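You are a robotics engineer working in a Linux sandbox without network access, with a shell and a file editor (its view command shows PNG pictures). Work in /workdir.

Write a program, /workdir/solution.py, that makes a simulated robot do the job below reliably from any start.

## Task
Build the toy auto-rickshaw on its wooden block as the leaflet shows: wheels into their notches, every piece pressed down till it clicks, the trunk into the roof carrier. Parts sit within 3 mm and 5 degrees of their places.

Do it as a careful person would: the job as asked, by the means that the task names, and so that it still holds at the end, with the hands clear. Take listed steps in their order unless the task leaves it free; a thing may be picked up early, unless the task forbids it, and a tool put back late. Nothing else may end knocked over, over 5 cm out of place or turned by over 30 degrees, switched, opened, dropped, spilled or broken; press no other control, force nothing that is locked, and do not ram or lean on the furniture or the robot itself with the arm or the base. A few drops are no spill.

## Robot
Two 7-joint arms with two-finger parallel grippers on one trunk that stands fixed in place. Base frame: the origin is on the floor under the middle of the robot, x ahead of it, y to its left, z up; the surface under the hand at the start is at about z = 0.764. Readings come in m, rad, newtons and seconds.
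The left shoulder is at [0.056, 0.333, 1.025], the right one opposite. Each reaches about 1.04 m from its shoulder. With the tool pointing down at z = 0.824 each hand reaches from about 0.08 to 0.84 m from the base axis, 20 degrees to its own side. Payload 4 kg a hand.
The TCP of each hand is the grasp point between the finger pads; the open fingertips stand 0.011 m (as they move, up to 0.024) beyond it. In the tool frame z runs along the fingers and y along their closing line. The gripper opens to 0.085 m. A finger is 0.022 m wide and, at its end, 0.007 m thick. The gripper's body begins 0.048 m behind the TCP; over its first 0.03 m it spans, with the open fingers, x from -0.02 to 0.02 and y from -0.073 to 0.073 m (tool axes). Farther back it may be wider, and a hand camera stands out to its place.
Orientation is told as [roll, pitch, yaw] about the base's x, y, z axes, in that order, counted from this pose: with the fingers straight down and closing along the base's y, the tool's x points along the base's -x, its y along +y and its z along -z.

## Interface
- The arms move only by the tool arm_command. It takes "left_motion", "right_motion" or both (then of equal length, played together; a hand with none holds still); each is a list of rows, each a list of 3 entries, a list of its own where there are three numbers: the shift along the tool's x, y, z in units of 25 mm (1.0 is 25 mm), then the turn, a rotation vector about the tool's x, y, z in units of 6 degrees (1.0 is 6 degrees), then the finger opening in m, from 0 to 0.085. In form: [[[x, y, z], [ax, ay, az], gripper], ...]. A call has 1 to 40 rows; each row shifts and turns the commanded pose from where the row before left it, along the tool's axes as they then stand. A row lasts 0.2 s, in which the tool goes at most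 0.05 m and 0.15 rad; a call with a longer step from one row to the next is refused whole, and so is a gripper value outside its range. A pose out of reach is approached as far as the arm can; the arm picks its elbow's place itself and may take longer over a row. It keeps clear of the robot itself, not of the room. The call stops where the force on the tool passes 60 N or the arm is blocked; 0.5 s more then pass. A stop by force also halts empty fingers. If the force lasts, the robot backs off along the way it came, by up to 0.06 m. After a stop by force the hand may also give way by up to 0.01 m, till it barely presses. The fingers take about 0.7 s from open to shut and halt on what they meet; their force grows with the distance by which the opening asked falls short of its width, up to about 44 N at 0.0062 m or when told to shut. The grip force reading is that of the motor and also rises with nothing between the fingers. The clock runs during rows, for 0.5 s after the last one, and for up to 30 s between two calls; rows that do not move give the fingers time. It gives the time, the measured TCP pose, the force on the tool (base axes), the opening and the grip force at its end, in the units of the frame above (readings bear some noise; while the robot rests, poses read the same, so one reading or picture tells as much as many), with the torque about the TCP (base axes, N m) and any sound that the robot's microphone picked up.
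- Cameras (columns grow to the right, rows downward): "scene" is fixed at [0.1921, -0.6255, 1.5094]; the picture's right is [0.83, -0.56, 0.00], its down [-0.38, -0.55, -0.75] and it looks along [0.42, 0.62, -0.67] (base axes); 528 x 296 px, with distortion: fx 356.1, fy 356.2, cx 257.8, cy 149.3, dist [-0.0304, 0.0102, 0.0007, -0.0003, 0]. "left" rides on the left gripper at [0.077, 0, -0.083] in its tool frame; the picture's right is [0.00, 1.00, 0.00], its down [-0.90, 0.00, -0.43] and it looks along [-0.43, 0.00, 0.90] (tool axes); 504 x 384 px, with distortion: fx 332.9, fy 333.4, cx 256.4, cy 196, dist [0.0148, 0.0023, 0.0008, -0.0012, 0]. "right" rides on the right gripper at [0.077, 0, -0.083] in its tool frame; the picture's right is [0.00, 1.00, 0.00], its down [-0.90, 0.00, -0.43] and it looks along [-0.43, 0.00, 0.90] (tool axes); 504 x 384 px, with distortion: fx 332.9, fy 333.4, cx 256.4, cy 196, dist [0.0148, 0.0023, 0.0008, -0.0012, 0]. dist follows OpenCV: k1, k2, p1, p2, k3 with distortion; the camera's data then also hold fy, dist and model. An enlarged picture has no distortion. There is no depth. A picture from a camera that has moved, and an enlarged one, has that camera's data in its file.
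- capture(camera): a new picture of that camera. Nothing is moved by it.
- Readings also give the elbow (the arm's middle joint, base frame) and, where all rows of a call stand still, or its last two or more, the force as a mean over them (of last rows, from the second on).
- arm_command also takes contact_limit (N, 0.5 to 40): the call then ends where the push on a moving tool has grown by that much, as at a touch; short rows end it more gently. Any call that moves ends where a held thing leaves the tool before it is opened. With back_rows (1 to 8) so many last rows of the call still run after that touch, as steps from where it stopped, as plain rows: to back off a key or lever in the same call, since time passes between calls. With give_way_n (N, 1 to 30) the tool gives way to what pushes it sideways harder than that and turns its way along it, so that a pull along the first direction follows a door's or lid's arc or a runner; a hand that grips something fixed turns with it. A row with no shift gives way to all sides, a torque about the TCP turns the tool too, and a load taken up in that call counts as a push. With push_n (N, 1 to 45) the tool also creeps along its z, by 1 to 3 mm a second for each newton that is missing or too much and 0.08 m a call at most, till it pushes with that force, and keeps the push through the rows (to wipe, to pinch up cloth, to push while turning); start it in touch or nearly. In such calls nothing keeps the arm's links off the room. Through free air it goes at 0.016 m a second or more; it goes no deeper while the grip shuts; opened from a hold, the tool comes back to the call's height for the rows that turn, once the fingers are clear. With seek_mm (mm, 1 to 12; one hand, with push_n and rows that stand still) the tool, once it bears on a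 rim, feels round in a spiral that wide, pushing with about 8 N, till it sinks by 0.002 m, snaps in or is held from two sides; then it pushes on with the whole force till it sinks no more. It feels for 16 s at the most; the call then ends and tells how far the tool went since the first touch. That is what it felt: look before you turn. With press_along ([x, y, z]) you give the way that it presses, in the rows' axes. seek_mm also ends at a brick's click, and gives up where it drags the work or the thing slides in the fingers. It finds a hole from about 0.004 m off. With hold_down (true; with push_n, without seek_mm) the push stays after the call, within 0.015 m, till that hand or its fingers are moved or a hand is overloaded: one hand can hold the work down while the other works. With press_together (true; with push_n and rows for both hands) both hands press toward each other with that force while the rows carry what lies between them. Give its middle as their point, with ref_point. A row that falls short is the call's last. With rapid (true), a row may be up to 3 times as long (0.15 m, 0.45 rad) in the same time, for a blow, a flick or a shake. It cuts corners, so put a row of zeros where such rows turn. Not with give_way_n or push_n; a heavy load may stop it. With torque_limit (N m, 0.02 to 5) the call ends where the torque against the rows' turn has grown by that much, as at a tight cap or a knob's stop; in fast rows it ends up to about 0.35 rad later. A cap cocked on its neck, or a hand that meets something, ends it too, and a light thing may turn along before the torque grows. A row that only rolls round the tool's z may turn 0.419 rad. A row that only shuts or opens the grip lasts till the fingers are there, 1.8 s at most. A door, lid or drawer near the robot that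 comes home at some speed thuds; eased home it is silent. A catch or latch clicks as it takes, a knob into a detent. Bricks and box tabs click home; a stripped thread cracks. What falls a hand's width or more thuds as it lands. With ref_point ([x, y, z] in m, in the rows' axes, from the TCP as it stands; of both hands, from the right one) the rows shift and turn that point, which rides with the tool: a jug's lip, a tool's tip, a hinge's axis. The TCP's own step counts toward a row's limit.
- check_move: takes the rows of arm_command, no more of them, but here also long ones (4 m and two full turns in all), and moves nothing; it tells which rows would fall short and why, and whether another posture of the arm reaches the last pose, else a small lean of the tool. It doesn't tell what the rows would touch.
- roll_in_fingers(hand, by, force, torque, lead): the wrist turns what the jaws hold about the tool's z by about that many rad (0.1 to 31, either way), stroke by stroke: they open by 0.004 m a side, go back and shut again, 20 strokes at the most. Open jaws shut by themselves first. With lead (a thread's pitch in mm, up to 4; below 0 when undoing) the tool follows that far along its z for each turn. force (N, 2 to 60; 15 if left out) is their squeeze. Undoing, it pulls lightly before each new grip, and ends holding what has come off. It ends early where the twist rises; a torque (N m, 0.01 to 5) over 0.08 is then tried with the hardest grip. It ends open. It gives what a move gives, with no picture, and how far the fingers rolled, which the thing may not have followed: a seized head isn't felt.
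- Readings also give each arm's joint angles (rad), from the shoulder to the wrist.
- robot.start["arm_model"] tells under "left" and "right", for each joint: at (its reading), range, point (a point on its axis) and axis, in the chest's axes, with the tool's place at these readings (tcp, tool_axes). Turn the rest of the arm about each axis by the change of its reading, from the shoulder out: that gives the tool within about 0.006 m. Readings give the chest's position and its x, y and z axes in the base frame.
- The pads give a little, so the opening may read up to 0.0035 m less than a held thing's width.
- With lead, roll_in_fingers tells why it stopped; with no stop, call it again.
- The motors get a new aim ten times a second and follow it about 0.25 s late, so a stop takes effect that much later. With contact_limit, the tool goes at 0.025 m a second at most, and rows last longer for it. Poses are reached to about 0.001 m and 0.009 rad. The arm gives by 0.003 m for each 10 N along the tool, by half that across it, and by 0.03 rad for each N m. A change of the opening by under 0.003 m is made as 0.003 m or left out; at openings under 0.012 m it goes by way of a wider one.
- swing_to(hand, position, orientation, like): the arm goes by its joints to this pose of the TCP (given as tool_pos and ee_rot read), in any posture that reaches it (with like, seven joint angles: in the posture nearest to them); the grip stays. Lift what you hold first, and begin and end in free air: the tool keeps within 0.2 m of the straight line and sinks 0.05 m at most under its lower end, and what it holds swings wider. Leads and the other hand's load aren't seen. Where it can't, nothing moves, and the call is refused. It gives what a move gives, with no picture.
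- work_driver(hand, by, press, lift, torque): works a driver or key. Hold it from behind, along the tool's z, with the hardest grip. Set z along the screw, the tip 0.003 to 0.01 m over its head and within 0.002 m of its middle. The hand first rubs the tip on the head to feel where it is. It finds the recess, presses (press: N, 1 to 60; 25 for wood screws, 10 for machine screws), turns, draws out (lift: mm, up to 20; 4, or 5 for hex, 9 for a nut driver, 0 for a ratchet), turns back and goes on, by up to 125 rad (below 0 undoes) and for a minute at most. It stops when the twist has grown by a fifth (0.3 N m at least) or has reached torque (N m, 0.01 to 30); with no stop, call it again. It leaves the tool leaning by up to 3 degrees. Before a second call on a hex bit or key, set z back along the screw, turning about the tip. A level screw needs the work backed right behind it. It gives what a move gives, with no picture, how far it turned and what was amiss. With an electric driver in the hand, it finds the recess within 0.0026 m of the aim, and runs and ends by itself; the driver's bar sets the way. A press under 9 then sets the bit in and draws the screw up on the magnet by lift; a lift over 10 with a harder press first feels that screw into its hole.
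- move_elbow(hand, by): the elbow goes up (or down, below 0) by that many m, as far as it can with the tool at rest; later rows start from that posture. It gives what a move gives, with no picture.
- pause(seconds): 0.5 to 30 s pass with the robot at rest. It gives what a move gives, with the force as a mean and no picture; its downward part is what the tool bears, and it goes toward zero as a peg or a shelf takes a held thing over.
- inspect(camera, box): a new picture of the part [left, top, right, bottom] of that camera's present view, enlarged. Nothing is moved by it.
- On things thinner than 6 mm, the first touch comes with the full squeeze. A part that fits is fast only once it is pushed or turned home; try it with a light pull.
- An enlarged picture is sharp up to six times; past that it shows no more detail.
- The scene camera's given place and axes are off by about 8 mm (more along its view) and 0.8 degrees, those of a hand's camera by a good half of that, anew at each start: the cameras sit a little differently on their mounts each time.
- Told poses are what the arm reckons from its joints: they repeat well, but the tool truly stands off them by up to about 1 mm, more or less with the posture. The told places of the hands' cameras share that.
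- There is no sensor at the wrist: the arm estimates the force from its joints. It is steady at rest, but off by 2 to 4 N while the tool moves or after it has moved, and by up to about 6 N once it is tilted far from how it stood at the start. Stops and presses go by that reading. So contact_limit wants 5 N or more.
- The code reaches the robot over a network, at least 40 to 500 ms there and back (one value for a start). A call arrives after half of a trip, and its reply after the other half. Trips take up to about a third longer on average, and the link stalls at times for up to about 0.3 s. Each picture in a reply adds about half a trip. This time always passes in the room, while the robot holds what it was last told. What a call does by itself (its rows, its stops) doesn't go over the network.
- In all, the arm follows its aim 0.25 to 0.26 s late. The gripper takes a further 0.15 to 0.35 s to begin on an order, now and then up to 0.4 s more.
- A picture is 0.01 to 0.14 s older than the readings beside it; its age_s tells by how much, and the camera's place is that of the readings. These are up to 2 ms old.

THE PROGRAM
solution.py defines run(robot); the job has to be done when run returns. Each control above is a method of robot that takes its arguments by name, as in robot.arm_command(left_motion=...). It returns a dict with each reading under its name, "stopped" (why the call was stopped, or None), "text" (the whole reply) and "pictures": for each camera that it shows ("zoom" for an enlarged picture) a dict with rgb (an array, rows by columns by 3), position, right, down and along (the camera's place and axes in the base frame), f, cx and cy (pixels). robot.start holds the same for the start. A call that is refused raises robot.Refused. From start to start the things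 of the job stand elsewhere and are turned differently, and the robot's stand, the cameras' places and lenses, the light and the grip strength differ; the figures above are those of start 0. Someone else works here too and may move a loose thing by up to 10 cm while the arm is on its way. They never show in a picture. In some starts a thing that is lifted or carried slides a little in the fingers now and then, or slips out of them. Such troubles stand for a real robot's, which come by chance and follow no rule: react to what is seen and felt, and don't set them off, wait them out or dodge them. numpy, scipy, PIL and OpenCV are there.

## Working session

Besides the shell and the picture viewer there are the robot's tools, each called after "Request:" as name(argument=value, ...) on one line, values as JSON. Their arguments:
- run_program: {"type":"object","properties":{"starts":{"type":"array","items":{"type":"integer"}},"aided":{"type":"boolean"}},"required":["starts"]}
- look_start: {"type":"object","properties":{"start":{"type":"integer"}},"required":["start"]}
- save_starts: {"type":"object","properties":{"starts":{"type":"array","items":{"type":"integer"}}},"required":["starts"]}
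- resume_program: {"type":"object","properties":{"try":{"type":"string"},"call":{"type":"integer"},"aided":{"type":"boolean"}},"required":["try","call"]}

Start 0 reads:
clock: 0.0
left_tool_pos: [0.4357, 0.3251, 1.1029]
left_ee_rot: [0.0, -0.002, 0.0]
left_wrist_force: [0.0, 0.0, 0.0]
left_moment: [0.0, 0.0, 0.0]
left_gripper_width: 0.0851
left_grip_force: 0.0
left_joint angles: [-0.911, 0.613, -1.649, 1.487, 0.616, 1.684, 2.464]
left_elbow: [0.1951, 0.5248, 1.3731]
right_tool_pos: [0.4534, -0.0738, 1.0663]
right_ee_rot: [-0.002, -0.002, -0.002]
right_wrist_force: [0.0, 0.0, 0.0]
right_moment: [0.0, 0.0, 0.0]
right_gripper_width: 0.0851
right_grip_force: 0.1
right_joint angles: [0.34, 0.41, -0.372, 1.304, 0.148, 1.452, 2.438]
right_elbow: [0.2181, -0.2798, 1.411]
chest position: [-0.0001, 0.0001, 1.0247]
chest axes: [[1.0, -0.0002, 0.0], [0.0002, 1.0, 0.0], [0.0, 0.0, 1.0]]
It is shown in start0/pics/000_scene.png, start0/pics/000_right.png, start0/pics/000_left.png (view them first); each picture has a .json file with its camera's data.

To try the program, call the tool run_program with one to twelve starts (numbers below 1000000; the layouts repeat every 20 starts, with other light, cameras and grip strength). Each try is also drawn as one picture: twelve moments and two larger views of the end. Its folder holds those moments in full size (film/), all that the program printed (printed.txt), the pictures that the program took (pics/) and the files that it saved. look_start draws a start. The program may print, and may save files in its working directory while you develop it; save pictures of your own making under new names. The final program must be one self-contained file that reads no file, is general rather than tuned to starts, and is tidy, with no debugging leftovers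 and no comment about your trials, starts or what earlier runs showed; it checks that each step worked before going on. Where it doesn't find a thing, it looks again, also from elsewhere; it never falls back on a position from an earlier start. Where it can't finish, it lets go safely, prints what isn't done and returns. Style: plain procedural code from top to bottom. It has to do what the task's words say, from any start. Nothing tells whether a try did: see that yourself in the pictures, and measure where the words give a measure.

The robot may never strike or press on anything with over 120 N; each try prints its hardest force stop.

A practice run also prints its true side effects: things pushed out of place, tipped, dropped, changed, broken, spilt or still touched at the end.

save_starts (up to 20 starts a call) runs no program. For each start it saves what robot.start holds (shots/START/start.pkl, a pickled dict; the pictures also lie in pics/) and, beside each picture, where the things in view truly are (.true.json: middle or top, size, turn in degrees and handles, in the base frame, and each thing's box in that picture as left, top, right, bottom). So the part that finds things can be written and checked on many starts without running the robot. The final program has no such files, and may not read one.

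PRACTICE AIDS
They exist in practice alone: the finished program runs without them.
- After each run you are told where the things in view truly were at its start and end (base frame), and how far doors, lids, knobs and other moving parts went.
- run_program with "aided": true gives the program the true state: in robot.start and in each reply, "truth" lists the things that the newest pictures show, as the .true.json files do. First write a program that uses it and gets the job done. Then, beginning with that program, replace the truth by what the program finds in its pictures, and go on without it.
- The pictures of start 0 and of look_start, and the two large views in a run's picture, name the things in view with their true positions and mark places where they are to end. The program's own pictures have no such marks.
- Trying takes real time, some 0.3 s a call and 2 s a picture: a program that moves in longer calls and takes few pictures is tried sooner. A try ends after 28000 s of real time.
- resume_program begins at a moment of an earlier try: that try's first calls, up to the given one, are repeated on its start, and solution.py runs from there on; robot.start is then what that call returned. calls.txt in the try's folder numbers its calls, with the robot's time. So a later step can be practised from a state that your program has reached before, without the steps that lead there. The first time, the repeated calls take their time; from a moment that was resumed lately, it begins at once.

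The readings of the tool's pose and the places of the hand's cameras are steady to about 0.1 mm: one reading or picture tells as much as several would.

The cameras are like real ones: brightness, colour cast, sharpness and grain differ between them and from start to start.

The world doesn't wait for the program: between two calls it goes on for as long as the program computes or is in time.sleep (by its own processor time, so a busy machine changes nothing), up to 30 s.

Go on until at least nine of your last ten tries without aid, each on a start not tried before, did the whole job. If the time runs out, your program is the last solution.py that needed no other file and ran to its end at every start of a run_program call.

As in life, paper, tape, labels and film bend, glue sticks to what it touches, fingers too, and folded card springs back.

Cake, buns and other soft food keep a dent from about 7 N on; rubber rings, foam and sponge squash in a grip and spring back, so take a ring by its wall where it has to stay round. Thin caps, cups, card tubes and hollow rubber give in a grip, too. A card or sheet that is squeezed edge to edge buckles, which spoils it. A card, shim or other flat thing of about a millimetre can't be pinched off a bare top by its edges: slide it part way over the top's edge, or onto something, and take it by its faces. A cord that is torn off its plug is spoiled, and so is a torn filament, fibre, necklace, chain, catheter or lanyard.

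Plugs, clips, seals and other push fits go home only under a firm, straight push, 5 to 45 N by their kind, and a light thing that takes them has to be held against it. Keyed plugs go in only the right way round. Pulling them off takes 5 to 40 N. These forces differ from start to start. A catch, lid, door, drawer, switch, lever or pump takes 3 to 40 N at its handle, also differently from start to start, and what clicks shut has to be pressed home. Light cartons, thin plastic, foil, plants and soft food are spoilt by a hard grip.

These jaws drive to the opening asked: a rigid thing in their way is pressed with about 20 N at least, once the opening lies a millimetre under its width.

```bash
cd /workdir; ls -laR . | head -50; cat start0/pics/*.json; nproc; free -g
```

```text
.:
total 16
drwxr-xr-x  4 agent agent 4096 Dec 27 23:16 .
drwxr-xr-x 22 root  root  4096 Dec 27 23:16 ..
drwxr-xr-x  2 agent agent 4096 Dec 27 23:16 pics
drwxr-xr-x  3 agent agent 4096 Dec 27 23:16 start0

./pics:
total 8
drwxr-xr-x 2 agent agent 4096 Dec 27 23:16 .
drwxr-xr-x 4 agent agent 4096 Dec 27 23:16 ..

./start0:
total 12
drwxr-xr-x 3 agent agent 4096 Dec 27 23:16 .
drwxr-xr-x 4 agent agent 4096 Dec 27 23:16 ..
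drwxr-xr-x 2 agent agent 4096 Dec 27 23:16 pics

./start0/pics:
total 828
drwxr-xr-x 2 agent agent   4096 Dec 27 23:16 .
drwxr-xr-x 3 agent agent   4096 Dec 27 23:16 ..
-rw-r--r-- 1 agent agent    273 Jan  1  1970 000_left.json
-rw-r--r-- 1 agent agent 313933 Jan  1  1970 000_left.png
-rw-r--r-- 1 agent agent    276 Jan  1  1970 000_right.json
-rw-r--r-- 1 agent agent 237649 Jan  1  1970 000_right.png
-rw-r--r-- 1 agent agent    278 Jan  1  1970 000_scene.json
-rw-r--r-- 1 agent agent 267102 Jan  1  1970 000_scene.png
{"position": [0.3591, 0.3254, 1.1857], "right": [-0.0019, 1.0, 0.0012], "down": [0.9016, 0.0012, 0.4325], "along": [0.4325, 0.0019, -0.9016], "f": 332.9, "cx": 256.4, "cy": 196.0, "fy": 333.4, "dist": [0.0148, 0.0023, 0.0008, -0.0012, 0], "model": "radial", "age_s": 0.022}{"position": [0.3768, -0.0749, 1.1496], "right": [0.0015, 1.0, -0.0001], "down": [0.9009, -0.0013, 0.4339], "along": [0.4339, -0.0007, -0.9009], "f": 332.9, "cx": 256.4, "cy": 196.0, "fy": 333.4, "dist": [0.0148, 0.0023, 0.0008, -0.0012, 0], "model": "radial", "age_s": 0.049}{"position": [0.1921, -0.6255, 1.5094], "right": [0.8262, -0.5633, 0.0], "down": [-0.3752, -0.5503, -0.7459], "along": [0.4202, 0.6163, -0.6661], "f": 356.1, "cx": 257.8, "cy": 149.3, "fy": 356.2, "dist": [-0.0304, 0.0102, 0.0007, -0.0003, 0], "model": "radial", "age_s": 0.024}2
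               total        used        free      shared  buff/cache   available
Mem:               3           0           3           0           0           3
Swap:              0           0           0
```

View /workdir/start0/pics/000_scene.png

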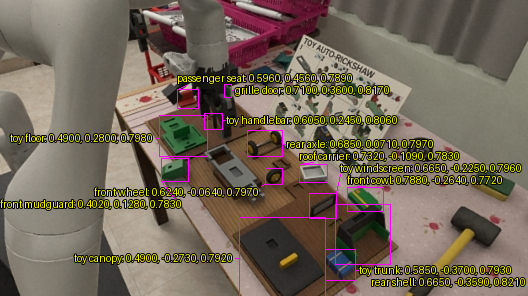

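View /workdir/start0/pics/000_right.png

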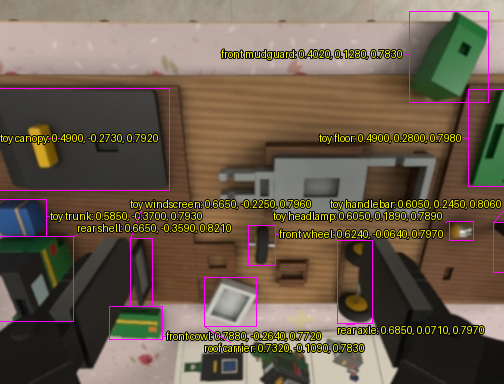

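View /workdir/start0/pics/000_left.png

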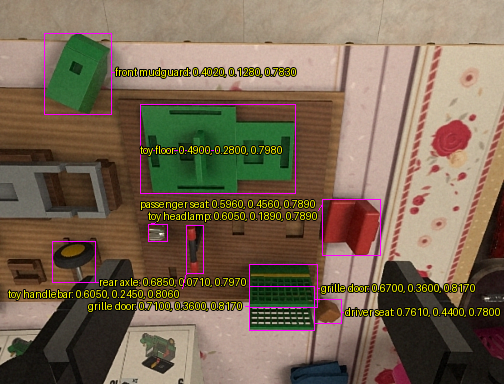

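Request:
save_starts(starts=[0,1,2,3,4,5,6,7,8,9,10,11,12,13,14,15,16,17,18,19])

```text
shots/0: start.pkl, pics/000_scene.true.json, pics/000_right.true.json, pics/000_left.true.json
shots/1: start.pkl, pics/000_scene.true.json, pics/000_right.true.json, pics/000_left.true.json
shots/2: start.pkl, pics/000_scene.true.json, pics/000_right.true.json, pics/000_left.true.json
shots/3: start.pkl, pics/000_scene.true.json, pics/000_right.true.json, pics/000_left.true.json
shots/4: start.pkl, pics/000_scene.true.json, pics/000_right.true.json, pics/000_left.true.json
shots/5: start.pkl, pics/000_scene.true.json, pics/000_right.true.json, pics/000_left.true.json
shots/6: start.pkl, pics/000_scene.true.json, pics/000_right.true.json, pics/000_left.true.json
shots/7: start.pkl, pics/000_scene.true.json, pics/000_right.true.json, pics/000_left.true.json
shots/8: start.pkl, pics/000_scene.true.json, pics/000_right.true.json, pics/000_left.true.json
shots/9: start.pkl, pics/000_scene.true.json, pics/000_right.true.json, pics/000_left.true.json
shots/10: start.pkl, pics/000_scene.true.json, pics/000_right.true.json, pics/000_left.true.json
shots/11: start.pkl, pics/000_scene.true.json, pics/000_right.true.json, pics/000_left.true.json
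shots/12: start.pkl, pics/000_scene.true.json, pics/000_right.true.json, pics/000_left.true.json
shots/13: start.pkl, pics/000_scene.true.json, pics/000_right.true.json, pics/000_left.true.json
shots/14: start.pkl, pics/000_scene.true.json, pics/000_right.true.json, pics/000_left.true.json
shots/15: start.pkl, pics/000_scene.true.json, pics/000_right.true.json, pics/000_left.true.json
shots/16: start.pkl, pics/000_scene.true.json, pics/000_right.true.json, pics/000_left.true.json
shots/17: start.pkl, pics/000_scene.true.json, pics/000_right.true.json, pics/000_left.true.json
shots/18: start.pkl, pics/000_scene.true.json, pics/000_right.true.json, pics/000_left.true.json
shots/19: start.pkl, pics/000_scene.true.json, pics/000_right.true.json, pics/000_left.true.json
```

Request:
look_start(start=1)

```text
clock: 0.0
left_tool_pos: [0.4989, 0.2155, 1.0532]
left_ee_rot: [0.0, 0.0, -0.002]
left_wrist_force: [0.0, 0.0, 0.0]
left_moment: [0.0, 0.0, 0.0]
left_gripper_width: 0.0852
left_grip_force: 0.1
left_joint angles: [-0.131, 0.41, -0.588, 1.389, 0.227, 1.408, 2.688]
left_elbow: [0.2231, 0.358, 1.4119]
right_tool_pos: [0.4829, -0.2493, 1.0678]
right_ee_rot: [0.002, -0.002, -0.001]
right_wrist_force: [0.0, 0.0, 0.0]
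right_moment: [0.0, 0.0, 0.0]
right_gripper_width: 0.0852
right_grip_force: 0.0
right_joint angles: [-0.513, 0.511, -1.154, 1.419, 0.466, 1.504, 2.522]
right_elbow: [0.2301, -0.437, 1.395]
chest position: [-0.0001, 0.0, 1.0246]
chest axes: [[1.0, -0.0002, 0.0], [0.0002, 1.0, 0.0], [0.0, 0.0, 1.0]]
pictures: runs/002_start1/pics/000_scene.png, runs/002_start1/pics/000_right.png, runs/002_start1/pics/000_left.png
```

```bash
cd /workdir; ls -R shots/0 runs; for c in scene right left; do echo $c; cat shots/0/pics/000_$c.true.json; echo; done; python3 -c "
import pickle
d=pickle.load(open('shots/0/start.pkl','rb'))
for k,v in d.items():
    if k=='pictures': print({c:list(p.keys()) for c,p in v.items()})
    else: print(k,':',v)
"
```

```text
runs:
002_start1

runs/002_start1:
pics

runs/002_start1/pics:
000_left.json
000_left.png
000_right.json
000_right.png
000_scene.json
000_scene.png

shots/0:
pics
start.pkl

shots/0/pics:
000_left.json
000_left.png
000_left.true.json
000_right.json
000_right.png
000_right.true.json
000_scene.json
000_scene.png
000_scene.true.json
scene
{"time_s": 0.0, "things": [{"name": "rear axle", "centre": [0.685, 0.071, 0.797], "size": [0.05, 0.106, 0.05], "yaw": -90.0, "tilt": 3, "foot_top_z": [0.771, 0.823], "box": [247, 130, 282, 156]}, {"name": "front wheel", "centre": [0.624, -0.064, 0.797], "size": [0.05, 0.034, 0.05], "yaw": -4.0, "tilt": 0, "foot_top_z": [0.772, 0.822], "box": [265, 168, 282, 184]}, {"name": "toy trunk", "centre": [0.585, -0.37, 0.793], "size": [0.054, 0.038, 0.026], "yaw": -90.0, "tilt": 0, "foot_top_z": [0.78, 0.806], "box": [325, 249, 355, 280]}, {"name": "toy floor", "centre": [0.49, 0.28, 0.798], "size": [0.18, 0.11, 0.051], "yaw": -90.0, "tilt": 0, "foot_top_z": [0.773, 0.824], "box": [159, 115, 207, 156]}, {"name":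 "front mudguard", "centre": [0.402, 0.128, 0.783], "size": [0.078, 0.036, 0.043], "yaw": 154.0, "tilt": 20, "foot_top_z": [0.749, 0.817], "box": [161, 158, 188, 181]}, {"name": "toy headlamp", "centre": [0.605, 0.189, 0.789], "size": [0.023, 0.022, 0.032], "yaw": -90.0, "tilt": 0, "foot_top_z": [0.773, 0.805]}, {"name": "passenger seat", "centre": [0.596, 0.456, 0.789], "size": [0.042, 0.068, 0.063], "yaw": 85.0, "tilt": 80, "foot_top_z": [0.763, 0.815], "box": [177, 89, 198, 108]}, {"name": "driver seat", "centre": [0.761, 0.44, 0.78], "size": [0.024, 0.034, 0.031], "yaw": 49.0, "tilt": 90, "foot_top_z": [0.764, 0.796]}, {"name": "toy handlebar", "centre": [0.605, 0.245, 0.806], "size": [0.011, 0.066, 0.065], "yaw": -90.0, "tilt": 0, "foot_top_z": [0.773, 0.838], "box": [204, 113, 222, 129]}, {"name": "front cowl", "centre": [0.788, -0.264, 0.772], "size": [0.017, 0.084, 0.056], "yaw": 14.0, "tilt": 90, "foot_top_z": [0.764, 0.781], "box": [347, 187, 383, 211]}, {"name": "toy windscreen", "centre": [0.665, -0.225, 0.796], "size": [0.006, 0.082, 0.047], "yaw": -90.0, "tilt": 0, "foot_top_z": [0.773, 0.82], "box": [309, 193, 336, 218]}, {"name": "rear shell", "centre": [0.665, -0.359, 0.821], "size": [0.067, 0.11, 0.096], "yaw": -90.0, "tilt": 0, "foot_top_z": [0.773, 0.869], "box": [335, 204, 390, 264]}, {"name": "grille door", "centre": [0.71, 0.36, 0.817], "size": [0.086, 0.006, 0.088], "yaw": -90.0, "tilt": 0, "foot_top_z": [0.773, 0.861], "box": [224, 84, 231, 97]}, {"name": "grille door", "centre": [0.67, 0.36, 0.817], "size": [0.086, 0.006, 0.088], "yaw": -90.0, "tilt": 0, "foot_top_z": [0.773, 0.861]}, {"name": "toy canopy", "centre": [0.49, -0.273, 0.792], "size": [0.189, 0.114, 0.039], "yaw": -90.0, "tilt": 0, "foot_top_z": [0.773, 0.812], "box": [239, 217, 325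, 301]}, {"name": "roof carrier", "centre": [0.732, -0.109, 0.783], "size": [0.068, 0.054, 0.021], "yaw": 156.0, "tilt": 1, "foot_top_z": [0.771, 0.794], "box": [299, 164, 327, 182]}]}
right
{"time_s": 0.0, "things": [{"name": "rear axle", "centre": [0.685, 0.071, 0.797], "size": [0.05, 0.106, 0.05], "yaw": -90.0, "tilt": 3, "foot_top_z": [0.771, 0.823], "box": [337, 240, 372, 323]}, {"name": "front wheel", "centre": [0.624, -0.064, 0.797], "size": [0.05, 0.034, 0.05], "yaw": -4.0, "tilt": 0, "foot_top_z": [0.772, 0.822], "box": [248, 225, 275, 265]}, {"name": "toy trunk", "centre": [0.585, -0.37, 0.793], "size": [0.054, 0.038, 0.026], "yaw": -90.0, "tilt": 0, "foot_top_z": [0.78, 0.806], "box": [-4, 199, 46, 236]}, {"name": "toy floor", "centre": [0.49, 0.28, 0.798], "size": [0.18, 0.11, 0.051], "yaw": -90.0, "tilt": 0, "foot_top_z": [0.773, 0.824], "box": [468, 89, 516, 186]}, {"name": "front mudguard", "centre": [0.402, 0.128, 0.783], "size": [0.078, 0.036, 0.043], "yaw": 154.0, "tilt": 20, "foot_top_z": [0.749, 0.817], "box": [409, 11, 488, 102]}, {"name": "toy headlamp", "centre": [0.605, 0.189, 0.789], "size": [0.023, 0.022, 0.032], "yaw": -90.0, "tilt": 0, "foot_top_z": [0.773, 0.805], "box": [449, 221, 473, 240]}, {"name": "passenger seat", "centre": [0.596, 0.456, 0.789], "size": [0.042, 0.068, 0.063], "yaw": 85.0, "tilt": 80, "foot_top_z": [0.763, 0.815]}, {"name": "driver seat", "centre": [0.761, 0.44, 0.78], "size": [0.024, 0.034, 0.031], "yaw": 49.0, "tilt": 90, "foot_top_z": [0.764, 0.796]}, {"name": "toy handlebar", "centre": [0.605, 0.245, 0.806], "size": [0.011, 0.066, 0.065], "yaw": -90.0, "tilt": 0, "foot_top_z": [0.773, 0.838], "box": [493, 222, 516, 272]}, {"name": "front cowl", "centre": [0.788, -0.264, 0.772], "size": [0.017, 0.084, 0.056], "yaw":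 14.0, "tilt": 90, "foot_top_z": [0.764, 0.781], "box": [109, 306, 162, 339]}, {"name": "toy windscreen", "centre": [0.665, -0.225, 0.796], "size": [0.006, 0.082, 0.047], "yaw": -90.0, "tilt": 0, "foot_top_z": [0.773, 0.82], "box": [130, 238, 152, 306]}, {"name": "rear shell", "centre": [0.665, -0.359, 0.821], "size": [0.067, 0.11, 0.096], "yaw": -90.0, "tilt": 0, "foot_top_z": [0.773, 0.869], "box": [-5, 236, 73, 321]}, {"name": "grille door", "centre": [0.71, 0.36, 0.817], "size": [0.086, 0.006, 0.088], "yaw": -90.0, "tilt": 0, "foot_top_z": [0.773, 0.861]}, {"name": "grille door", "centre": [0.67, 0.36, 0.817], "size": [0.086, 0.006, 0.088], "yaw": -90.0, "tilt": 0, "foot_top_z": [0.773, 0.861]}, {"name": "toy canopy", "centre": [0.49, -0.273, 0.792], "size": [0.189, 0.114, 0.039], "yaw": -90.0, "tilt": 0, "foot_top_z": [0.773, 0.812], "box": [-5, 88, 169, 190]}, {"name": "roof carrier", "centre": [0.732, -0.109, 0.783], "size": [0.068, 0.054, 0.021], "yaw": 156.0, "tilt": 1, "foot_top_z": [0.771, 0.794], "box": [204, 277, 256, 326]}]}
left
{"time_s": 0.0, "things": [{"name": "rear axle", "centre": [0.685, 0.071, 0.797], "size": [0.05, 0.106, 0.05], "yaw": -90.0, "tilt": 3, "foot_top_z": [0.771, 0.823], "box": [52, 241, 95, 282]}, {"name": "front wheel", "centre": [0.624, -0.064, 0.797], "size": [0.05, 0.034, 0.05], "yaw": -4.0, "tilt": 0, "foot_top_z": [0.772, 0.822]}, {"name": "toy trunk", "centre": [0.585, -0.37, 0.793], "size": [0.054, 0.038, 0.026], "yaw": -90.0, "tilt": 0, "foot_top_z": [0.78, 0.806]}, {"name": "toy floor", "centre": [0.49, 0.28, 0.798], "size": [0.18, 0.11, 0.051], "yaw": -90.0, "tilt": 0, "foot_top_z": [0.773, 0.824], "box": [140, 104, 295, 193]}, {"name": "front mudguard", "centre": [0.402, 0.128, 0.783], "size": [0.078, 0.036, 0.043], "yaw":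 154.0, "tilt": 20, "foot_top_z": [0.749, 0.817], "box": [44, 33, 111, 114]}, {"name": "toy headlamp", "centre": [0.605, 0.189, 0.789], "size": [0.023, 0.022, 0.032], "yaw": -90.0, "tilt": 0, "foot_top_z": [0.773, 0.805], "box": [148, 224, 167, 241]}, {"name": "passenger seat", "centre": [0.596, 0.456, 0.789], "size": [0.042, 0.068, 0.063], "yaw": 85.0, "tilt": 80, "foot_top_z": [0.763, 0.815], "box": [322, 199, 380, 255]}, {"name": "driver seat", "centre": [0.761, 0.44, 0.78], "size": [0.024, 0.034, 0.031], "yaw": 49.0, "tilt": 90, "foot_top_z": [0.764, 0.796], "box": [314, 299, 341, 323]}, {"name": "toy handlebar", "centre": [0.605, 0.245, 0.806], "size": [0.011, 0.066, 0.065], "yaw": -90.0, "tilt": 0, "foot_top_z": [0.773, 0.838], "box": [186, 225, 203, 273]}, {"name": "front cowl", "centre": [0.788, -0.264, 0.772], "size": [0.017, 0.084, 0.056], "yaw": 14.0, "tilt": 90, "foot_top_z": [0.764, 0.781]}, {"name": "toy windscreen", "centre": [0.665, -0.225, 0.796], "size": [0.006, 0.082, 0.047], "yaw": -90.0, "tilt": 0, "foot_top_z": [0.773, 0.82]}, {"name": "rear shell", "centre": [0.665, -0.359, 0.821], "size": [0.067, 0.11, 0.096], "yaw": -90.0, "tilt": 0, "foot_top_z": [0.773, 0.869]}, {"name": "grille door", "centre": [0.71, 0.36, 0.817], "size": [0.086, 0.006, 0.088], "yaw": -90.0, "tilt": 0, "foot_top_z": [0.773, 0.861], "box": [249, 286, 314, 330]}, {"name": "grille door", "centre": [0.67, 0.36, 0.817], "size": [0.086, 0.006, 0.088], "yaw": -90.0, "tilt": 0, "foot_top_z": [0.773, 0.861], "box": [249, 264, 317, 307]}, {"name": "toy canopy", "centre": [0.49, -0.273, 0.792], "size": [0.189, 0.114, 0.039], "yaw": -90.0, "tilt": 0, "foot_top_z": [0.773, 0.812]}, {"name": "roof carrier", "centre": [0.732, -0.109, 0.783], "size": [0.068, 0.054, 0.021], "yaw": 156.0, "tilt":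 1, "foot_top_z": [0.771, 0.794]}]}
stopped : None
text : clock: 0.0
left_tool_pos: [0.4357, 0.3251, 1.1029]
left_ee_rot: [0.0, -0.002, 0.0]
left_wrist_force: [0.0, 0.0, 0.0]
left_moment: [0.0, 0.0, 0.0]
left_gripper_width: 0.0851
left_grip_force: 0.0
left_joint angles: [-0.911, 0.613, -1.649, 1.487, 0.616, 1.684, 2.464]
left_elbow: [0.1951, 0.5248, 1.3731]
right_tool_pos: [0.4534, -0.0738, 1.0663]
right_ee_rot: [-0.002, -0.002, -0.002]
right_wrist_force: [0.0, 0.0, 0.0]
right_moment: [0.0, 0.0, 0.0]
right_gripper_width: 0.0851
right_grip_force: 0.1
right_joint angles: [0.34, 0.41, -0.372, 1.304, 0.148, 1.452, 2.438]
right_elbow: [0.2181, -0.2798, 1.411]
chest position: [-0.0001, 0.0001, 1.0247]
chest axes: [[1.0, -0.0002, 0.0], [0.0002, 1.0, 0.0], [0.0, 0.0, 1.0]]
clock : 0.0
left_tool_pos : [0.4357, 0.3251, 1.1029]
left_ee_rot : [0.0, -0.002, 0.0]
left_wrist_force : [0.0, 0.0, 0.0]
left_moment : [0.0, 0.0, 0.0]
left_gripper_width : 0.0851
left_grip_force : 0.0
left_joint angles : [-0.911, 0.613, -1.649, 1.487, 0.616, 1.684, 2.464]
left_elbow : [0.1951, 0.5248, 1.3731]
right_tool_pos : [0.4534, -0.0738, 1.0663]
right_ee_rot : [-0.002, -0.002, -0.002]
right_wrist_force : [0.0, 0.0, 0.0]
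right_moment : [0.0, 0.0, 0.0]
right_gripper_width : 0.0851
right_grip_force : 0.1
right_joint angles : [0.34, 0.41, -0.372, 1.304, 0.148, 1.452, 2.438]
right_elbow : [0.2181, -0.2798, 1.411]
chest position : [-0.0001, 0.0001, 1.0247]
chest axes : [[1.0, -0.0002, 0.0], [0.0002, 1.0, 0.0], [0.0, 0.0, 1.0]]
{'scene': ['position', 'right', 'down', 'along', 'f', 'cx', 'cy', 'fy', 'dist', 'model', 'age_s', 'rgb'], 'right': ['position', 'right', 'down', 'along', 'f', 'cx', 'cy', 'fy', 'dist', 'model', 'age_s', 'rgb'], 'left': ['position', 'right', 'down', 'along', 'f', 'cx', 'cy', 'fy', 'dist', 'model', 'age_s', 'rgb']}
arm_model : {'left': {'at': [-0.91141, 0.61261, -1.65003, 1.48615, 0.61575, 1.68477, 2.46528], 'range': [[-3.05433, 3.05433], [-2.19911, 2.19911], [-3.05433, 3.05433], [0.03491, 2.53073], [-3.05433, 3.05433], [-2.04204, 2.04204], [-3.05433, 3.05433]], 'point': [[0.06, 0.33, -0.1284], [0.0558, 0.3333, 0.0], [0.1248, 0.4328, 0.1721], [0.1953, 0.5246, 0.3479], [0.3533, 0.3913, 0.3754], [0.4354, 0.3254, 0.3875], [0.4354, 0.3253, 0.2201]], 'axis': [[0.0, 0.0, -1.0], [-0.7904, 0.6126, 0.0], [0.3522, 0.4544, 0.8182], [0.5622, 0.5961, -0.5732], [0.7753, -0.6212, 0.1145], [0.6252, 0.7805, 0.0007], [0.0011, 0.0001, -1.0]], 'slides': [False, False, False, False, False, False, False], 'tcp': [0.4356, 0.3253, 0.078], 'tool_axes': [[-1.0, -0.001, -0.0011], [-0.001, 1.0, 0.0001], [0.0011, 0.0001, -1.0]]}, 'right': {'at': [0.34086, 0.41085, -0.37141, 1.30341, 0.14888, 1.45264, 2.43805], 'range': [[-3.05433, 3.05433], [-2.19911, 2.19911], [-3.05433, 3.05433], [0.03491, 2.53073], [-3.05433, 3.05433], [-2.04204, 2.04204], [-3.05433, 3.05433]], 'point': [[0.06, -0.33, -0.1284], [0.0618, -0.3351, 0.0], [0.1431, -0.313, 0.1929], [0.2184, -0.28, 0.3867], [0.3726, -0.1416, 0.3633], [0.4528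, -0.0736, 0.3509], [0.4531, -0.0736, 0.1834]], 'axis': [[0.0, 0.0, 1.0], [-0.3343, 0.9425, 0.0], [-0.3765, -0.1335, -0.9167], [-0.6251, 0.767, 0.145], [-0.759, -0.6406, 0.1167], [-0.6452, 0.764, -0.0024], [-0.0025, 0.001, 1.0]], 'slides': [False, False, False, False, False, False, False], 'tcp': [0.4535, -0.0738, 0.0414], 'tool_axes': [[-1.0, 0.0022, -0.0025], [0.0022, 1.0, -0.001], [0.0025, -0.001, -1.0]]}}
```

View /workdir/runs/002_start1/pics/000_scene.png

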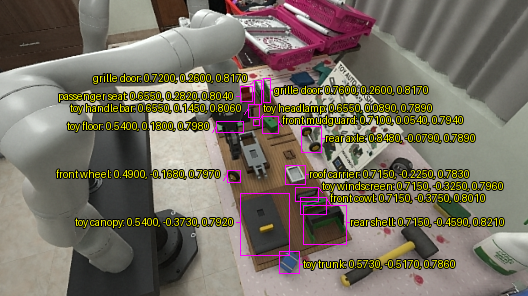

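```bash
cd /workdir; cat > tab.py <<'E'
import json,collections
T=collections.defaultdict(list)
for s in range(20):
    seen={}
    for c in ['scene','right','left']:
        d=json.load(open(f'shots/{s}/pics/000_{c}.true.json'))
        for i,t in enumerate(d['things']):
            seen[(t['name'],tuple(t['centre']))]=t
    for (n,c),t in seen.items(): T[n].append((s,t))
for n,L in T.items():
    print(n)
    for s,t in L: print('  ',s,t['centre'],t['size'],t['yaw'],t['tilt'],t['foot_top_z'], {k:v for k,v in t.items() if k not in('name','centre','size','yaw','tilt','foot_top_z','box')} or '')
E
python3 tab.py | cut -c1-120 | awk '{print}' > tab.txt; sed 's/\[0.0[0-9]*, 0.[0-9]*, 0.0[0-9]*\] //' tab.txt | tr -d ',[]' | head -400; python3 -c "
import pickle,cv2,numpy as np
for s in [0,1]:
    d=pickle.load(open(f'shots/{s}/start.pkl','rb'))
    for c,p in d['pictures'].items():
        cv2.imwrite(f'pics/s{s}_{c}.png',cv2.resize(p['rgb'][:,:,::-1],None,fx=2.5,fy=2.5,interpolation=cv2.INTER_CUBIC))
"
```

```text
rear axle
   0 0.685 0.071 0.797 -90.0 3 0.771 0.823 
   1 0.848 -0.079 0.789 -2.0 124 0.754 0.823 
   2 0.735 0.121 0.797 -90.0 3 0.771 0.823 
   3 0.635 -0.029 0.797 -90.0 3 0.771 0.823 
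   4 0.685 -0.079 0.797 -90.0 3 0.771 0.823 
   5 0.635 0.121 0.797 -90.0 3 0.771 0.823 
   6 0.685 -0.029 0.797 -90.0 3 0.771 0.823 
   7 0.685 0.021 0.797 -90.0 3 0.771 0.823 
   8 0.749 0.135 0.797 179.0 7 0.769 0.825 
   9 0.685 -0.029 0.797 -90.0 3 0.771 0.823 
   10 0.685 -0.029 0.797 -90.0 3 0.771 0.823 
   11 0.716 0.092 0.793 -84.0 12 0.759 0.827 
   12 0.635 0.071 0.797 -90.0 3 0.771 0.823 
   13 0.735 0.121 0.797 -90.0 3 0.771 0.823 
   14 0.735 0.071 0.797 -90.0 3 0.771 0.823 
   15 0.685 -0.029 0.797 -90.0 3 0.771 0.823 
   16 0.735 -0.079 0.797 -90.0 3 0.771 0.823 
   17 0.735 -0.029 0.797 -90.0 3 0.771 0.823 
   18 0.685 0.121 0.797 -90.0 3 0.771 0.823 
   19 0.685 0.121 0.797 -90.0 3 0.771 0.823 
front wheel
   0 0.624 -0.064 0.797 -4.0 0 0.772 0.822 
   1 0.49 -0.168 0.797 132.0 11 0.767 0.826 
   2 0.698 0.184 0.797 -22.0 0 0.772 0.822 
   3 0.399 -0.099 0.797 174.0 0 0.772 0.822 
   4 0.624 -0.164 0.797 157.0 0 0.772 0.822 
   5 0.587 0.011 0.797 44.0 0 0.772 0.822 
   6 0.63 -0.114 0.797 44.0 0 0.772 0.822 
   7 0.62 -0.049 0.797 -131.0 0 0.772 0.822 
   8 0.783 -0.027 0.781 44.0 65 0.751 0.81 
   9 0.638 -0.119 0.797 -12.0 0 0.772 0.822 
   10 0.734 -0.132 0.797 177.0 0 0.772 0.822 
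   11 0.626 -0.055 0.797 134.0 11 0.767 0.826 
   12 0.691 -0.028 0.797 4.0 34 0.762 0.831 
   13 0.679 0.034 0.797 -75.0 0 0.772 0.822 
   14 0.485 -0.047 0.797 -176.0 0 0.772 0.822 
   15 0.637 -0.118 0.797 8.0 0 0.772 0.822 
   16 0.502 -0.203 0.797 -128.0 0 0.772 0.822 
   17 0.489 -0.113 0.797 20.0 0 0.772 0.822 
   18 0.463 0.019 0.797 58.0 0 0.772 0.822 
   19 0.738 0.01 0.797 -38.0 0 0.772 0.822 
toy trunk
   0 0.585 -0.37 0.793 -90.0 0 0.78 0.806 
   1 0.573 -0.517 0.786 -142.0 19 0.764 0.809 
   2 0.635 -0.32 0.793 -90.0 0 0.78 0.806 
   3 0.496 -0.525 0.785 78.0 18 0.764 0.806 
   4 0.585 -0.52 0.793 -90.0 0 0.78 0.806 
   5 0.535 -0.32 0.793 -90.0 0 0.78 0.806 
   6 0.568 -0.521 0.782 -180.0 17 0.764 0.8 
   7 0.585 -0.42 0.793 -90.0 0 0.78 0.806 
   8 0.59 -0.225 0.793 93.0 0 0.78 0.806 
   10 0.585 -0.47 0.793 -90.0 0 0.78 0.806 
   11 0.585 -0.328 0.793 78.0 0 0.78 0.806 
   12 0.535 -0.37 0.793 -90.0 0 0.78 0.806 
   13 0.604 -0.375 0.782 -173.0 14 0.764 0.8 
   14 0.635 -0.37 0.793 -90.0 0 0.78 0.806 
   15 0.581 -0.32 0.793 89.0 0 0.78 0.806 
   16 0.635 -0.52 0.793 -90.0 0 0.78 0.806 
   17 0.562 -0.516 0.784 2.0 28 0.764 0.805 
   18 0.585 -0.32 0.793 -90.0 0 0.78 0.806 
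   19 0.585 -0.32 0.793 -90.0 0 0.78 0.806 
toy floor
   0 0.49 0.28 0.798 0.18 0.11 0.051 -90.0 0 0.773 0.824 
   1 0.54 0.18 0.798 0.18 0.11 0.051 -90.0 0 0.773 0.824 
   2 0.54 0.33 0.798 0.18 0.11 0.051 -90.0 0 0.773 0.824 
   3 0.44 0.18 0.798 0.18 0.11 0.051 -90.0 0 0.773 0.824 
   4 0.49 0.13 0.798 0.18 0.11 0.051 -90.0 0 0.773 0.824 
   5 0.44 0.33 0.798 0.18 0.11 0.051 -90.0 0 0.773 0.824 
   6 0.49 0.18 0.798 0.18 0.11 0.051 -90.0 0 0.773 0.824 
   7 0.49 0.23 0.798 0.18 0.11 0.051 -90.0 0 0.773 0.824 
   8 0.49 0.33 0.798 0.18 0.11 0.051 -90.0 0 0.773 0.824 
   9 0.49 0.18 0.798 0.18 0.11 0.051 -90.0 0 0.773 0.824 
   10 0.49 0.18 0.798 0.18 0.11 0.051 -90.0 0 0.773 0.824 
   11 0.49 0.23 0.798 0.18 0.11 0.051 -90.0 0 0.773 0.824 
   12 0.44 0.28 0.798 0.18 0.11 0.051 -90.0 0 0.773 0.824 
   13 0.54 0.33 0.798 0.18 0.11 0.051 -90.0 0 0.773 0.824 
   14 0.54 0.28 0.798 0.18 0.11 0.051 -90.0 0 0.773 0.824 
   15 0.49 0.18 0.798 0.18 0.11 0.051 -90.0 0 0.773 0.824 
   16 0.54 0.13 0.798 0.18 0.11 0.051 -90.0 0 0.773 0.824 
   17 0.54 0.18 0.798 0.18 0.11 0.051 -90.0 0 0.773 0.824 
   18 0.49 0.33 0.798 0.18 0.11 0.051 -90.0 0 0.773 0.824 
   19 0.49 0.33 0.798 0.18 0.11 0.051 -90.0 0 0.773 0.824 
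front mudguard
   0 0.402 0.128 0.783 154.0 20 0.749 0.817 
   1 0.71 0.054 0.794 104.0 1 0.772 0.817 
   2 0.436 0.014 0.782 -83.0 90 0.764 0.8 
   3 0.595 0.053 0.794 57.0 1 0.772 0.817 
   4 0.708 0.001 0.794 99.0 1 0.772 0.817 
   5 0.635 0.22 0.794 -90.0 0 0.773 0.816 
   6 0.671 0.049 0.793 165.0 18 0.763 0.822 
   7 0.676 0.094 0.793 34.0 18 0.763 0.822 
   8 0.662 0.187 0.792 130.0 16 0.763 0.822 
   9 0.731 0.082 0.794 114.0 0 0.773 0.816 
   10 0.668 0.07 0.794 130.0 0 0.773 0.816 
   11 0.414 -0.059 0.786 -38.0 1 0.764 0.809 
   12 0.677 0.142 0.791 -170.0 15 0.765 0.816 
   13 0.735 0.22 0.794 -90.0 0 0.773 0.816 
   14 0.735 0.17 0.794 -90.0 0 0.773 0.816 
   15 0.434 0.008 0.789 136.0 10 0.76 0.817 
   16 0.711 0.006 0.794 89.0 2 0.772 0.817 
   17 0.735 0.07 0.794 -90.0 0 0.773 0.816 
   18 0.741 0.193 0.791 -167.0 14 0.762 0.82 
   19 0.685 0.22 0.794 -90.0 0 0.773 0.816 
toy headlamp
   0 0.605 0.189 0.789 -90.0 0 0.773 0.805 
   1 0.655 0.089 0.789 -90.0 0 0.773 0.805 
   2 0.655 0.239 0.789 -90.0 0 0.773 0.805 
   3 0.563 -0.188 0.783 -109.0 83 0.766 0.8 
   4 0.605 0.039 0.789 -90.0 0 0.773 0.805 
   5 0.555 0.239 0.789 -90.0 0 0.773 0.805 
   6 0.605 0.089 0.789 -90.0 0 0.773 0.805 
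   7 0.605 0.139 0.789 -90.0 0 0.773 0.805 
   8 0.496 0.498 0.773 -31.0 75 0.758 0.788 
   9 0.605 0.089 0.789 -90.0 0 0.773 0.805 
   10 0.605 0.089 0.789 -90.0 0 0.773 0.805 
   11 0.605 0.139 0.789 -90.0 0 0.773 0.805 
   12 0.555 0.189 0.789 -90.0 0 0.773 0.805 
   13 0.655 0.239 0.789 -90.0 0 0.773 0.805 
   14 0.655 0.189 0.789 -90.0 0 0.773 0.805 
   15 0.605 0.089 0.789 -90.0 0 0.773 0.805 
   16 0.655 0.039 0.789 -90.0 0 0.773 0.805 
   17 0.655 0.089 0.789 -90.0 0 0.773 0.805 
   18 0.605 0.239 0.789 -90.0 0 0.773 0.805 
   19 0.605 0.239 0.789 -90.0 0 0.773 0.805 
passenger seat
   0 0.596 0.456 0.789 85.0 80 0.763 0.815 
   1 0.655 0.282 0.804 -90.0 0 0.773 0.836 
   2 0.655 0.432 0.804 -90.0 0 0.773 0.836 
   3 0.555 0.282 0.804 -90.0 0 0.773 0.836 
   4 0.561 0.312 0.796 81.0 41 0.759 0.834 
   5 0.726 0.455 0.789 0.0 98 0.764 0.815 
   6 0.605 0.282 0.804 -90.0 0 0.773 0.836 
   7 0.605 0.332 0.804 -90.0 0 0.773 0.836 
   8 0.605 0.432 0.804 -90.0 0 0.773 0.836 
   9 0.605 0.282 0.804 -90.0 0 0.773 0.836 
   10 0.605 0.282 0.804 -90.0 0 0.773 0.836 
   11 0.768 0.394 0.789 23.0 79 0.763 0.816 
   12 0.555 0.382 0.804 -90.0 0 0.773 0.836 
   13 0.655 0.432 0.804 -90.0 0 0.773 0.836 
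   14 0.655 0.382 0.804 -90.0 0 0.773 0.836 
   15 0.605 0.282 0.804 -90.0 0 0.773 0.836 
   16 0.655 0.232 0.804 -90.0 0 0.773 0.836 
   17 0.655 0.282 0.804 -90.0 0 0.773 0.836 
   18 0.605 0.432 0.804 -90.0 0 0.773 0.836 
   19 0.605 0.432 0.804 -90.0 0 0.773 0.836 
driver seat
   0 0.761 0.44 0.78 49.0 90 0.764 0.796 
   1 0.578 0.348 0.78 90.0 87 0.764 0.796 
   2 0.655 0.35 0.788 -90.0 0 0.773 0.804 
   3 0.724 0.27 0.776 -7.0 90 0.764 0.788 
   4 0.605 0.15 0.788 -90.0 0 0.773 0.804 
   5 0.555 0.35 0.788 -90.0 0 0.773 0.804 
   6 0.653 0.347 0.78 90.0 83 0.763 0.797 
   7 0.765 0.289 0.78 0.0 85 0.763 0.798 
   8 0.766 0.462 0.778 -11.0 98 0.764 0.792 
   9 0.769 0.231 0.778 -9.0 68 0.761 0.795 
   10 0.605 0.2 0.788 -90.0 0 0.773 0.804 
   11 0.604 0.329 0.788 -1.0 0 0.773 0.804 
   12 0.555 0.3 0.788 -90.0 0 0.773 0.804 
   13 0.655 0.35 0.788 -90.0 0 0.773 0.804 
   14 0.656 0.445 0.78 88.0 90 0.764 0.797 
   15 0.521 0.342 0.781 72.0 92 0.764 0.798 
   16 0.748 0.301 0.778 70.0 68 0.761 0.795 
   17 0.655 0.2 0.788 -90.0 0 0.773 0.804 
   18 0.605 0.35 0.788 -90.0 0 0.773 0.804 
   19 0.517 0.5 0.778 81.0 70 0.762 0.795 
toy handlebar
   0 0.605 0.245 0.806 -90.0 0 0.773 0.838 
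   1 0.655 0.145 0.806 -90.0 0 0.773 0.838 
   2 0.655 0.295 0.806 -90.0 0 0.773 0.838 
   3 0.555 0.145 0.806 -90.0 0 0.773 0.838 
   4 0.605 0.095 0.806 -90.0 0 0.773 0.838 
   5 0.555 0.295 0.806 -90.0 0 0.773 0.838 
   6 0.605 0.145 0.806 -90.0 0 0.773 0.838 
   7 0.605 0.195 0.806 -90.0 0 0.773 0.838 
   8 0.605 0.295 0.806 -90.0 0 0.773 0.838 
   9 0.605 0.145 0.806 -90.0 0 0.773 0.838 
   10 0.605 0.145 0.806 -90.0 0 0.773 0.838 
   11 0.605 0.195 0.806 -90.0 0 0.773 0.838 
   12 0.555 0.245 0.806 -90.0 0 0.773 0.838 
   13 0.655 0.295 0.806 -90.0 0 0.773 0.838 
   14 0.655 0.245 0.806 -90.0 0 0.773 0.838 
   15 0.605 0.145 0.806 -90.0 0 0.773 0.838 
   16 0.655 0.095 0.806 -90.0 0 0.773 0.838 
   17 0.655 0.145 0.806 -90.0 0 0.773 0.838 
   18 0.605 0.295 0.806 -90.0 0 0.773 0.838 
   19 0.605 0.295 0.806 -90.0 0 0.773 0.838 
front cowl
   0 0.788 -0.264 0.772 14.0 90 0.764 0.781 
   1 0.715 -0.375 0.801 -90.0 0 0.773 0.829 
   2 0.715 -0.225 0.801 -90.0 0 0.773 0.829 
   3 0.741 -0.391 0.772 12.0 90 0.764 0.781 
   4 0.665 -0.425 0.801 -90.0 0 0.773 0.829 
   5 0.738 -0.251 0.772 -176.0 90 0.764 0.781 
   6 0.77 -0.431 0.777 0.0 79 0.763 0.791 
   7 0.665 -0.325 0.801 -90.0 0 0.773 0.829 
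   8 0.665 -0.225 0.801 -90.0 0 0.773 0.829 
   9 0.665 -0.375 0.801 -90.0 0 0.773 0.829 
   10 0.783 -0.391 0.772 -3.0 90 0.764 0.781 
   11 0.775 -0.342 0.776 1.0 79 0.763 0.79 
   12 0.729 -0.287 0.777 0.0 83 0.763 0.791 
   13 0.715 -0.225 0.801 -90.0 0 0.773 0.829 
   14 0.715 -0.275 0.801 -90.0 0 0.773 0.829 
   15 0.775 -0.361 0.776 0.0 81 0.763 0.79 
   16 0.715 -0.425 0.801 -90.0 0 0.773 0.829 
   17 0.715 -0.375 0.801 -90.0 0 0.773 0.829 
   18 0.665 -0.225 0.801 -90.0 0 0.773 0.829 
   19 0.767 -0.216 0.778 0.0 99 0.764 0.792 
toy windscreen
   0 0.665 -0.225 0.796 -90.0 0 0.773 0.82 
   1 0.715 -0.325 0.796 -90.0 0 0.773 0.82 
   2 0.715 -0.175 0.796 -90.0 0 0.773 0.82 
   3 0.615 -0.325 0.796 -90.0 0 0.773 0.82 
   4 0.665 -0.375 0.796 -90.0 0 0.773 0.82 
   5 0.615 -0.175 0.796 -90.0 0 0.773 0.82 
   6 0.665 -0.325 0.796 -90.0 0 0.773 0.82 
   7 0.665 -0.275 0.796 -90.0 0 0.773 0.82 
   8 0.665 -0.175 0.796 -90.0 0 0.773 0.82 
   9 0.665 -0.325 0.796 -90.0 0 0.773 0.82 
   10 0.665 -0.325 0.796 -90.0 0 0.773 0.82 
   11 0.665 -0.275 0.796 -90.0 0 0.773 0.82 
   12 0.615 -0.225 0.796 -90.0 0 0.773 0.82 
   13 0.715 -0.175 0.796 -90.0 0 0.773 0.82 
   14 0.715 -0.225 0.796 -90.0 0 0.773 0.82 
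   15 0.665 -0.325 0.796 -90.0 0 0.773 0.82 
   16 0.715 -0.375 0.796 -90.0 0 0.773 0.82 
   17 0.715 -0.325 0.796 -90.0 0 0.773 0.82 
   18 0.665 -0.175 0.796 -90.0 0 0.773 0.82 
   19 0.665 -0.175 0.796 -90.0 0 0.773 0.82 
rear shell
   0 0.665 -0.359 0.821 -90.0 0 0.773 0.869 
   1 0.715 -0.459 0.821 -90.0 0 0.773 0.869 
   2 0.715 -0.309 0.821 -90.0 0 0.773 0.869 
   3 0.615 -0.459 0.821 -90.0 0 0.773 0.869 
   4 0.665 -0.509 0.821 -90.0 0 0.773 0.869 
   5 0.615 -0.309 0.821 -90.0 0 0.773 0.869 
   6 0.665 -0.459 0.821 -90.0 0 0.773 0.869 
   7 0.665 -0.409 0.821 -90.0 0 0.773 0.869 
   8 0.665 -0.309 0.821 -90.0 0 0.773 0.869 
   9 0.665 -0.459 0.821 -90.0 0 0.773 0.869 
   10 0.665 -0.459 0.821 -90.0 0 0.773 0.869 
   11 0.665 -0.409 0.821 -90.0 0 0.773 0.869 
   12 0.615 -0.359 0.821 -90.0 0 0.773 0.869 
   13 0.715 -0.309 0.821 -90.0 0 0.773 0.869 
   14 0.715 -0.359 0.821 -90.0 0 0.773 0.869 
   15 0.665 -0.459 0.821 -90.0 0 0.773 0.869 
   16 0.715 -0.509 0.821 -90.0 0 0.773 0.869 
   17 0.715 -0.459 0.821 -90.0 0 0.773 0.869 
   18 0.665 -0.309 0.821 -90.0 0 0.773 0.869 
   19 0.665 -0.309 0.821 -90.0 0 0.773 0.869 
grille door
   0 0.71 0.36 0.817 -90.0 0 0.773 0.861 
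   0 0.67 0.36 0.817 -90.0 0 0.773 0.861 
   1 0.76 0.26 0.817 -90.0 0 0.773 0.861 
   1 0.72 0.26 0.817 -90.0 0 0.773 0.861 
   2 0.76 0.41 0.817 -90.0 0 0.773 0.861 
   2 0.72 0.41 0.817 -90.0 0 0.773 0.861 
   3 0.66 0.26 0.817 -90.0 0 0.773 0.861 
   3 0.62 0.26 0.817 -90.0 0 0.773 0.861 
   4 0.71 0.21 0.817 -90.0 0 0.773 0.861 
   4 0.67 0.21 0.817 -90.0 0 0.773 0.861 
   5 0.66 0.41 0.817 -90.0 0 0.773 0.861 
   5 0.62 0.41 0.817 -90.0 0 0.773 0.861 
   6 0.71 0.26 0.817 -90.0 0 0.773 0.861 
   6 0.67 0.26 0.817 -90.0 0 0.773 0.861 
   7 0.71 0.31 0.817 -90.0 0 0.773 0.861 
   7 0.67 0.31 0.817 -90.0 0 0.773 0.861 
   8 0.71 0.41 0.817 -90.0 0 0.773 0.861 
   8 0.67 0.41 0.817 -90.0 0 0.773 0.861 
   9 0.71 0.26 0.817 -90.0 0 0.773 0.861 
   9 0.67 0.26 0.817 -90.0 0 0.773 0.861 
   10 0.71 0.26 0.817 -90.0 0 0.773 0.861 
   10 0.67 0.26 0.817 -90.0 0 0.773 0.861 
   11 0.71 0.31 0.817 -90.0 0 0.773 0.861 
   11 0.67 0.31 0.817 -90.0 0 0.773 0.861 
   12 0.66 0.36 0.817 -90.0 0 0.773 0.861 
   12 0.62 0.36 0.817 -90.0 0 0.773 0.861 
   13 0.76 0.41 0.817 -90.0 0 0.773 0.861 
   13 0.72 0.41 0.817 -90.0 0 0.773 0.861 
   14 0.76 0.36 0.817 -90.0 0 0.773 0.861 
   14 0.72 0.36 0.817 -90.0 0 0.773 0.861 
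   15 0.71 0.26 0.817 -90.0 0 0.773 0.861 
   15 0.67 0.26 0.817 -90.0 0 0.773 0.861 
   16 0.76 0.21 0.817 -90.0 0 0.773 0.861 
   16 0.72 0.21 0.817 -90.0 0 0.773 0.861 
   17 0.76 0.26 0.817 -90.0 0 0.773 0.861 
   17 0.72 0.26 0.817 -90.0 0 0.773 0.861 
   18 0.71 0.41 0.817 -90.0 0 0.773 0.861 
   18 0.67 0.41 0.817 -90.0 0 0.773 0.861 
   19 0.71 0.41 0.817 -90.0 0 0.773 0.861 
   19 0.67 0.41 0.817 -90.0 0 0.773 0.861 
toy canopy
   0 0.49 -0.273 0.792 0.189 0.114 0.039 -90.0 0 0.773 0.812 
   1 0.54 -0.373 0.792 0.189 0.114 0.039 -90.0 0 0.773 0.812 
   2 0.54 -0.223 0.792 0.189 0.114 0.039 -90.0 0 0.773 0.812 
   3 0.44 -0.373 0.792 0.189 0.114 0.039 -90.0 0 0.773 0.812 
   4 0.49 -0.423 0.792 0.189 0.114 0.039 -90.0 0 0.773 0.812 
   5 0.44 -0.223 0.792 0.189 0.114 0.039 -90.0 0 0.773 0.812 
   6 0.483 -0.386 0.792 0.189 0.114 0.039 -15.0 0 0.773 0.812 
   7 0.49 -0.323 0.792 0.189 0.114 0.039 -90.0 0 0.773 0.812 
   8 0.49 -0.223 0.792 0.189 0.114 0.039 -90.0 0 0.773 0.812 
   9 0.49 -0.373 0.792 0.189 0.114 0.039 -90.0 0 0.773 0.812 
   10 0.49 -0.372 0.792 0.189 0.114 0.039 -90.0 0 0.773 0.812 
   11 0.49 -0.323 0.792 0.189 0.114 0.039 -90.0 0 0.773 0.812 
   12 0.44 -0.273 0.792 0.189 0.114 0.039 -90.0 0 0.773 0.812 
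   13 0.54 -0.223 0.792 0.189 0.114 0.039 -90.0 0 0.773 0.812 
   14 0.54 -0.273 0.792 0.189 0.114 0.039 -90.0 0 0.773 0.812 
   15 0.49 -0.373 0.792 0.189 0.114 0.039 -90.0 0 0.773 0.812 
   16 0.539 -0.354 0.792 0.189 0.114 0.039 -3.0 0 0.773 0.812 
   17 0.54 -0.373 0.792 0.189 0.114 0.039 -90.0 0 0.773 0.812 
   18 0.49 -0.223 0.792 0.189 0.114 0.039 -90.0 0 0.773 0.812 
   19 0.49 -0.223 0.792 0.189 0.114 0.039 -90.0 0 0.773 0.812 
roof carrier
   0 0.732 -0.109 0.783 156.0 1 0.771 0.794 
   1 0.715 -0.225 0.783 -90.0 0 0.773 0.794 
   2 0.763 -0.062 0.783 167.0 2 0.771 0.795 
   3 0.676 -0.241 0.783 -4.0 3 0.77 0.796 
   4 0.71 -0.245 0.783 20.0 2 0.771 0.795 
   5 0.682 -0.03 0.782 117.0 0 0.772 0.793 
   6 0.621 -0.236 0.783 -91.0 0 0.773 0.794 
   7 0.665 -0.175 0.783 -90.0 0 0.773 0.794 
   8 0.665 -0.075 0.783 -90.0 0 0.773 0.794 
   9 0.734 -0.203 0.782 5.0 0 0.772 0.793 
   10 0.631 -0.182 0.783 -63.0 2 0.771 0.795 
   11 0.731 -0.15 0.782 -103.0 0 0.772 0.793 
   12 0.687 -0.139 0.783 50.0 2 0.771 0.795 
   13 0.715 -0.075 0.783 -90.0 0 0.773 0.794 
   14 0.777 -0.108 0.783 -35.0 1 0.771 0.794 
   15 0.665 -0.225 0.783 -90.0 0 0.773 0.794 
   16 0.789 -0.284 0.783 -165.0 2 0.771 0.794 
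   17 0.766 -0.184 0.783 -60.0 2 0.771 0.794 
   18 0.761 -0.14 0.778 -90.0 24 0.758 0.799 
   19 0.665 -0.075 0.783 -90.0 0 0.773 0.794 
toy frame
   9 0.54 -0.092 0.797 0.243 0.072 0.016 -90.0 0 0.789 0.805 
```

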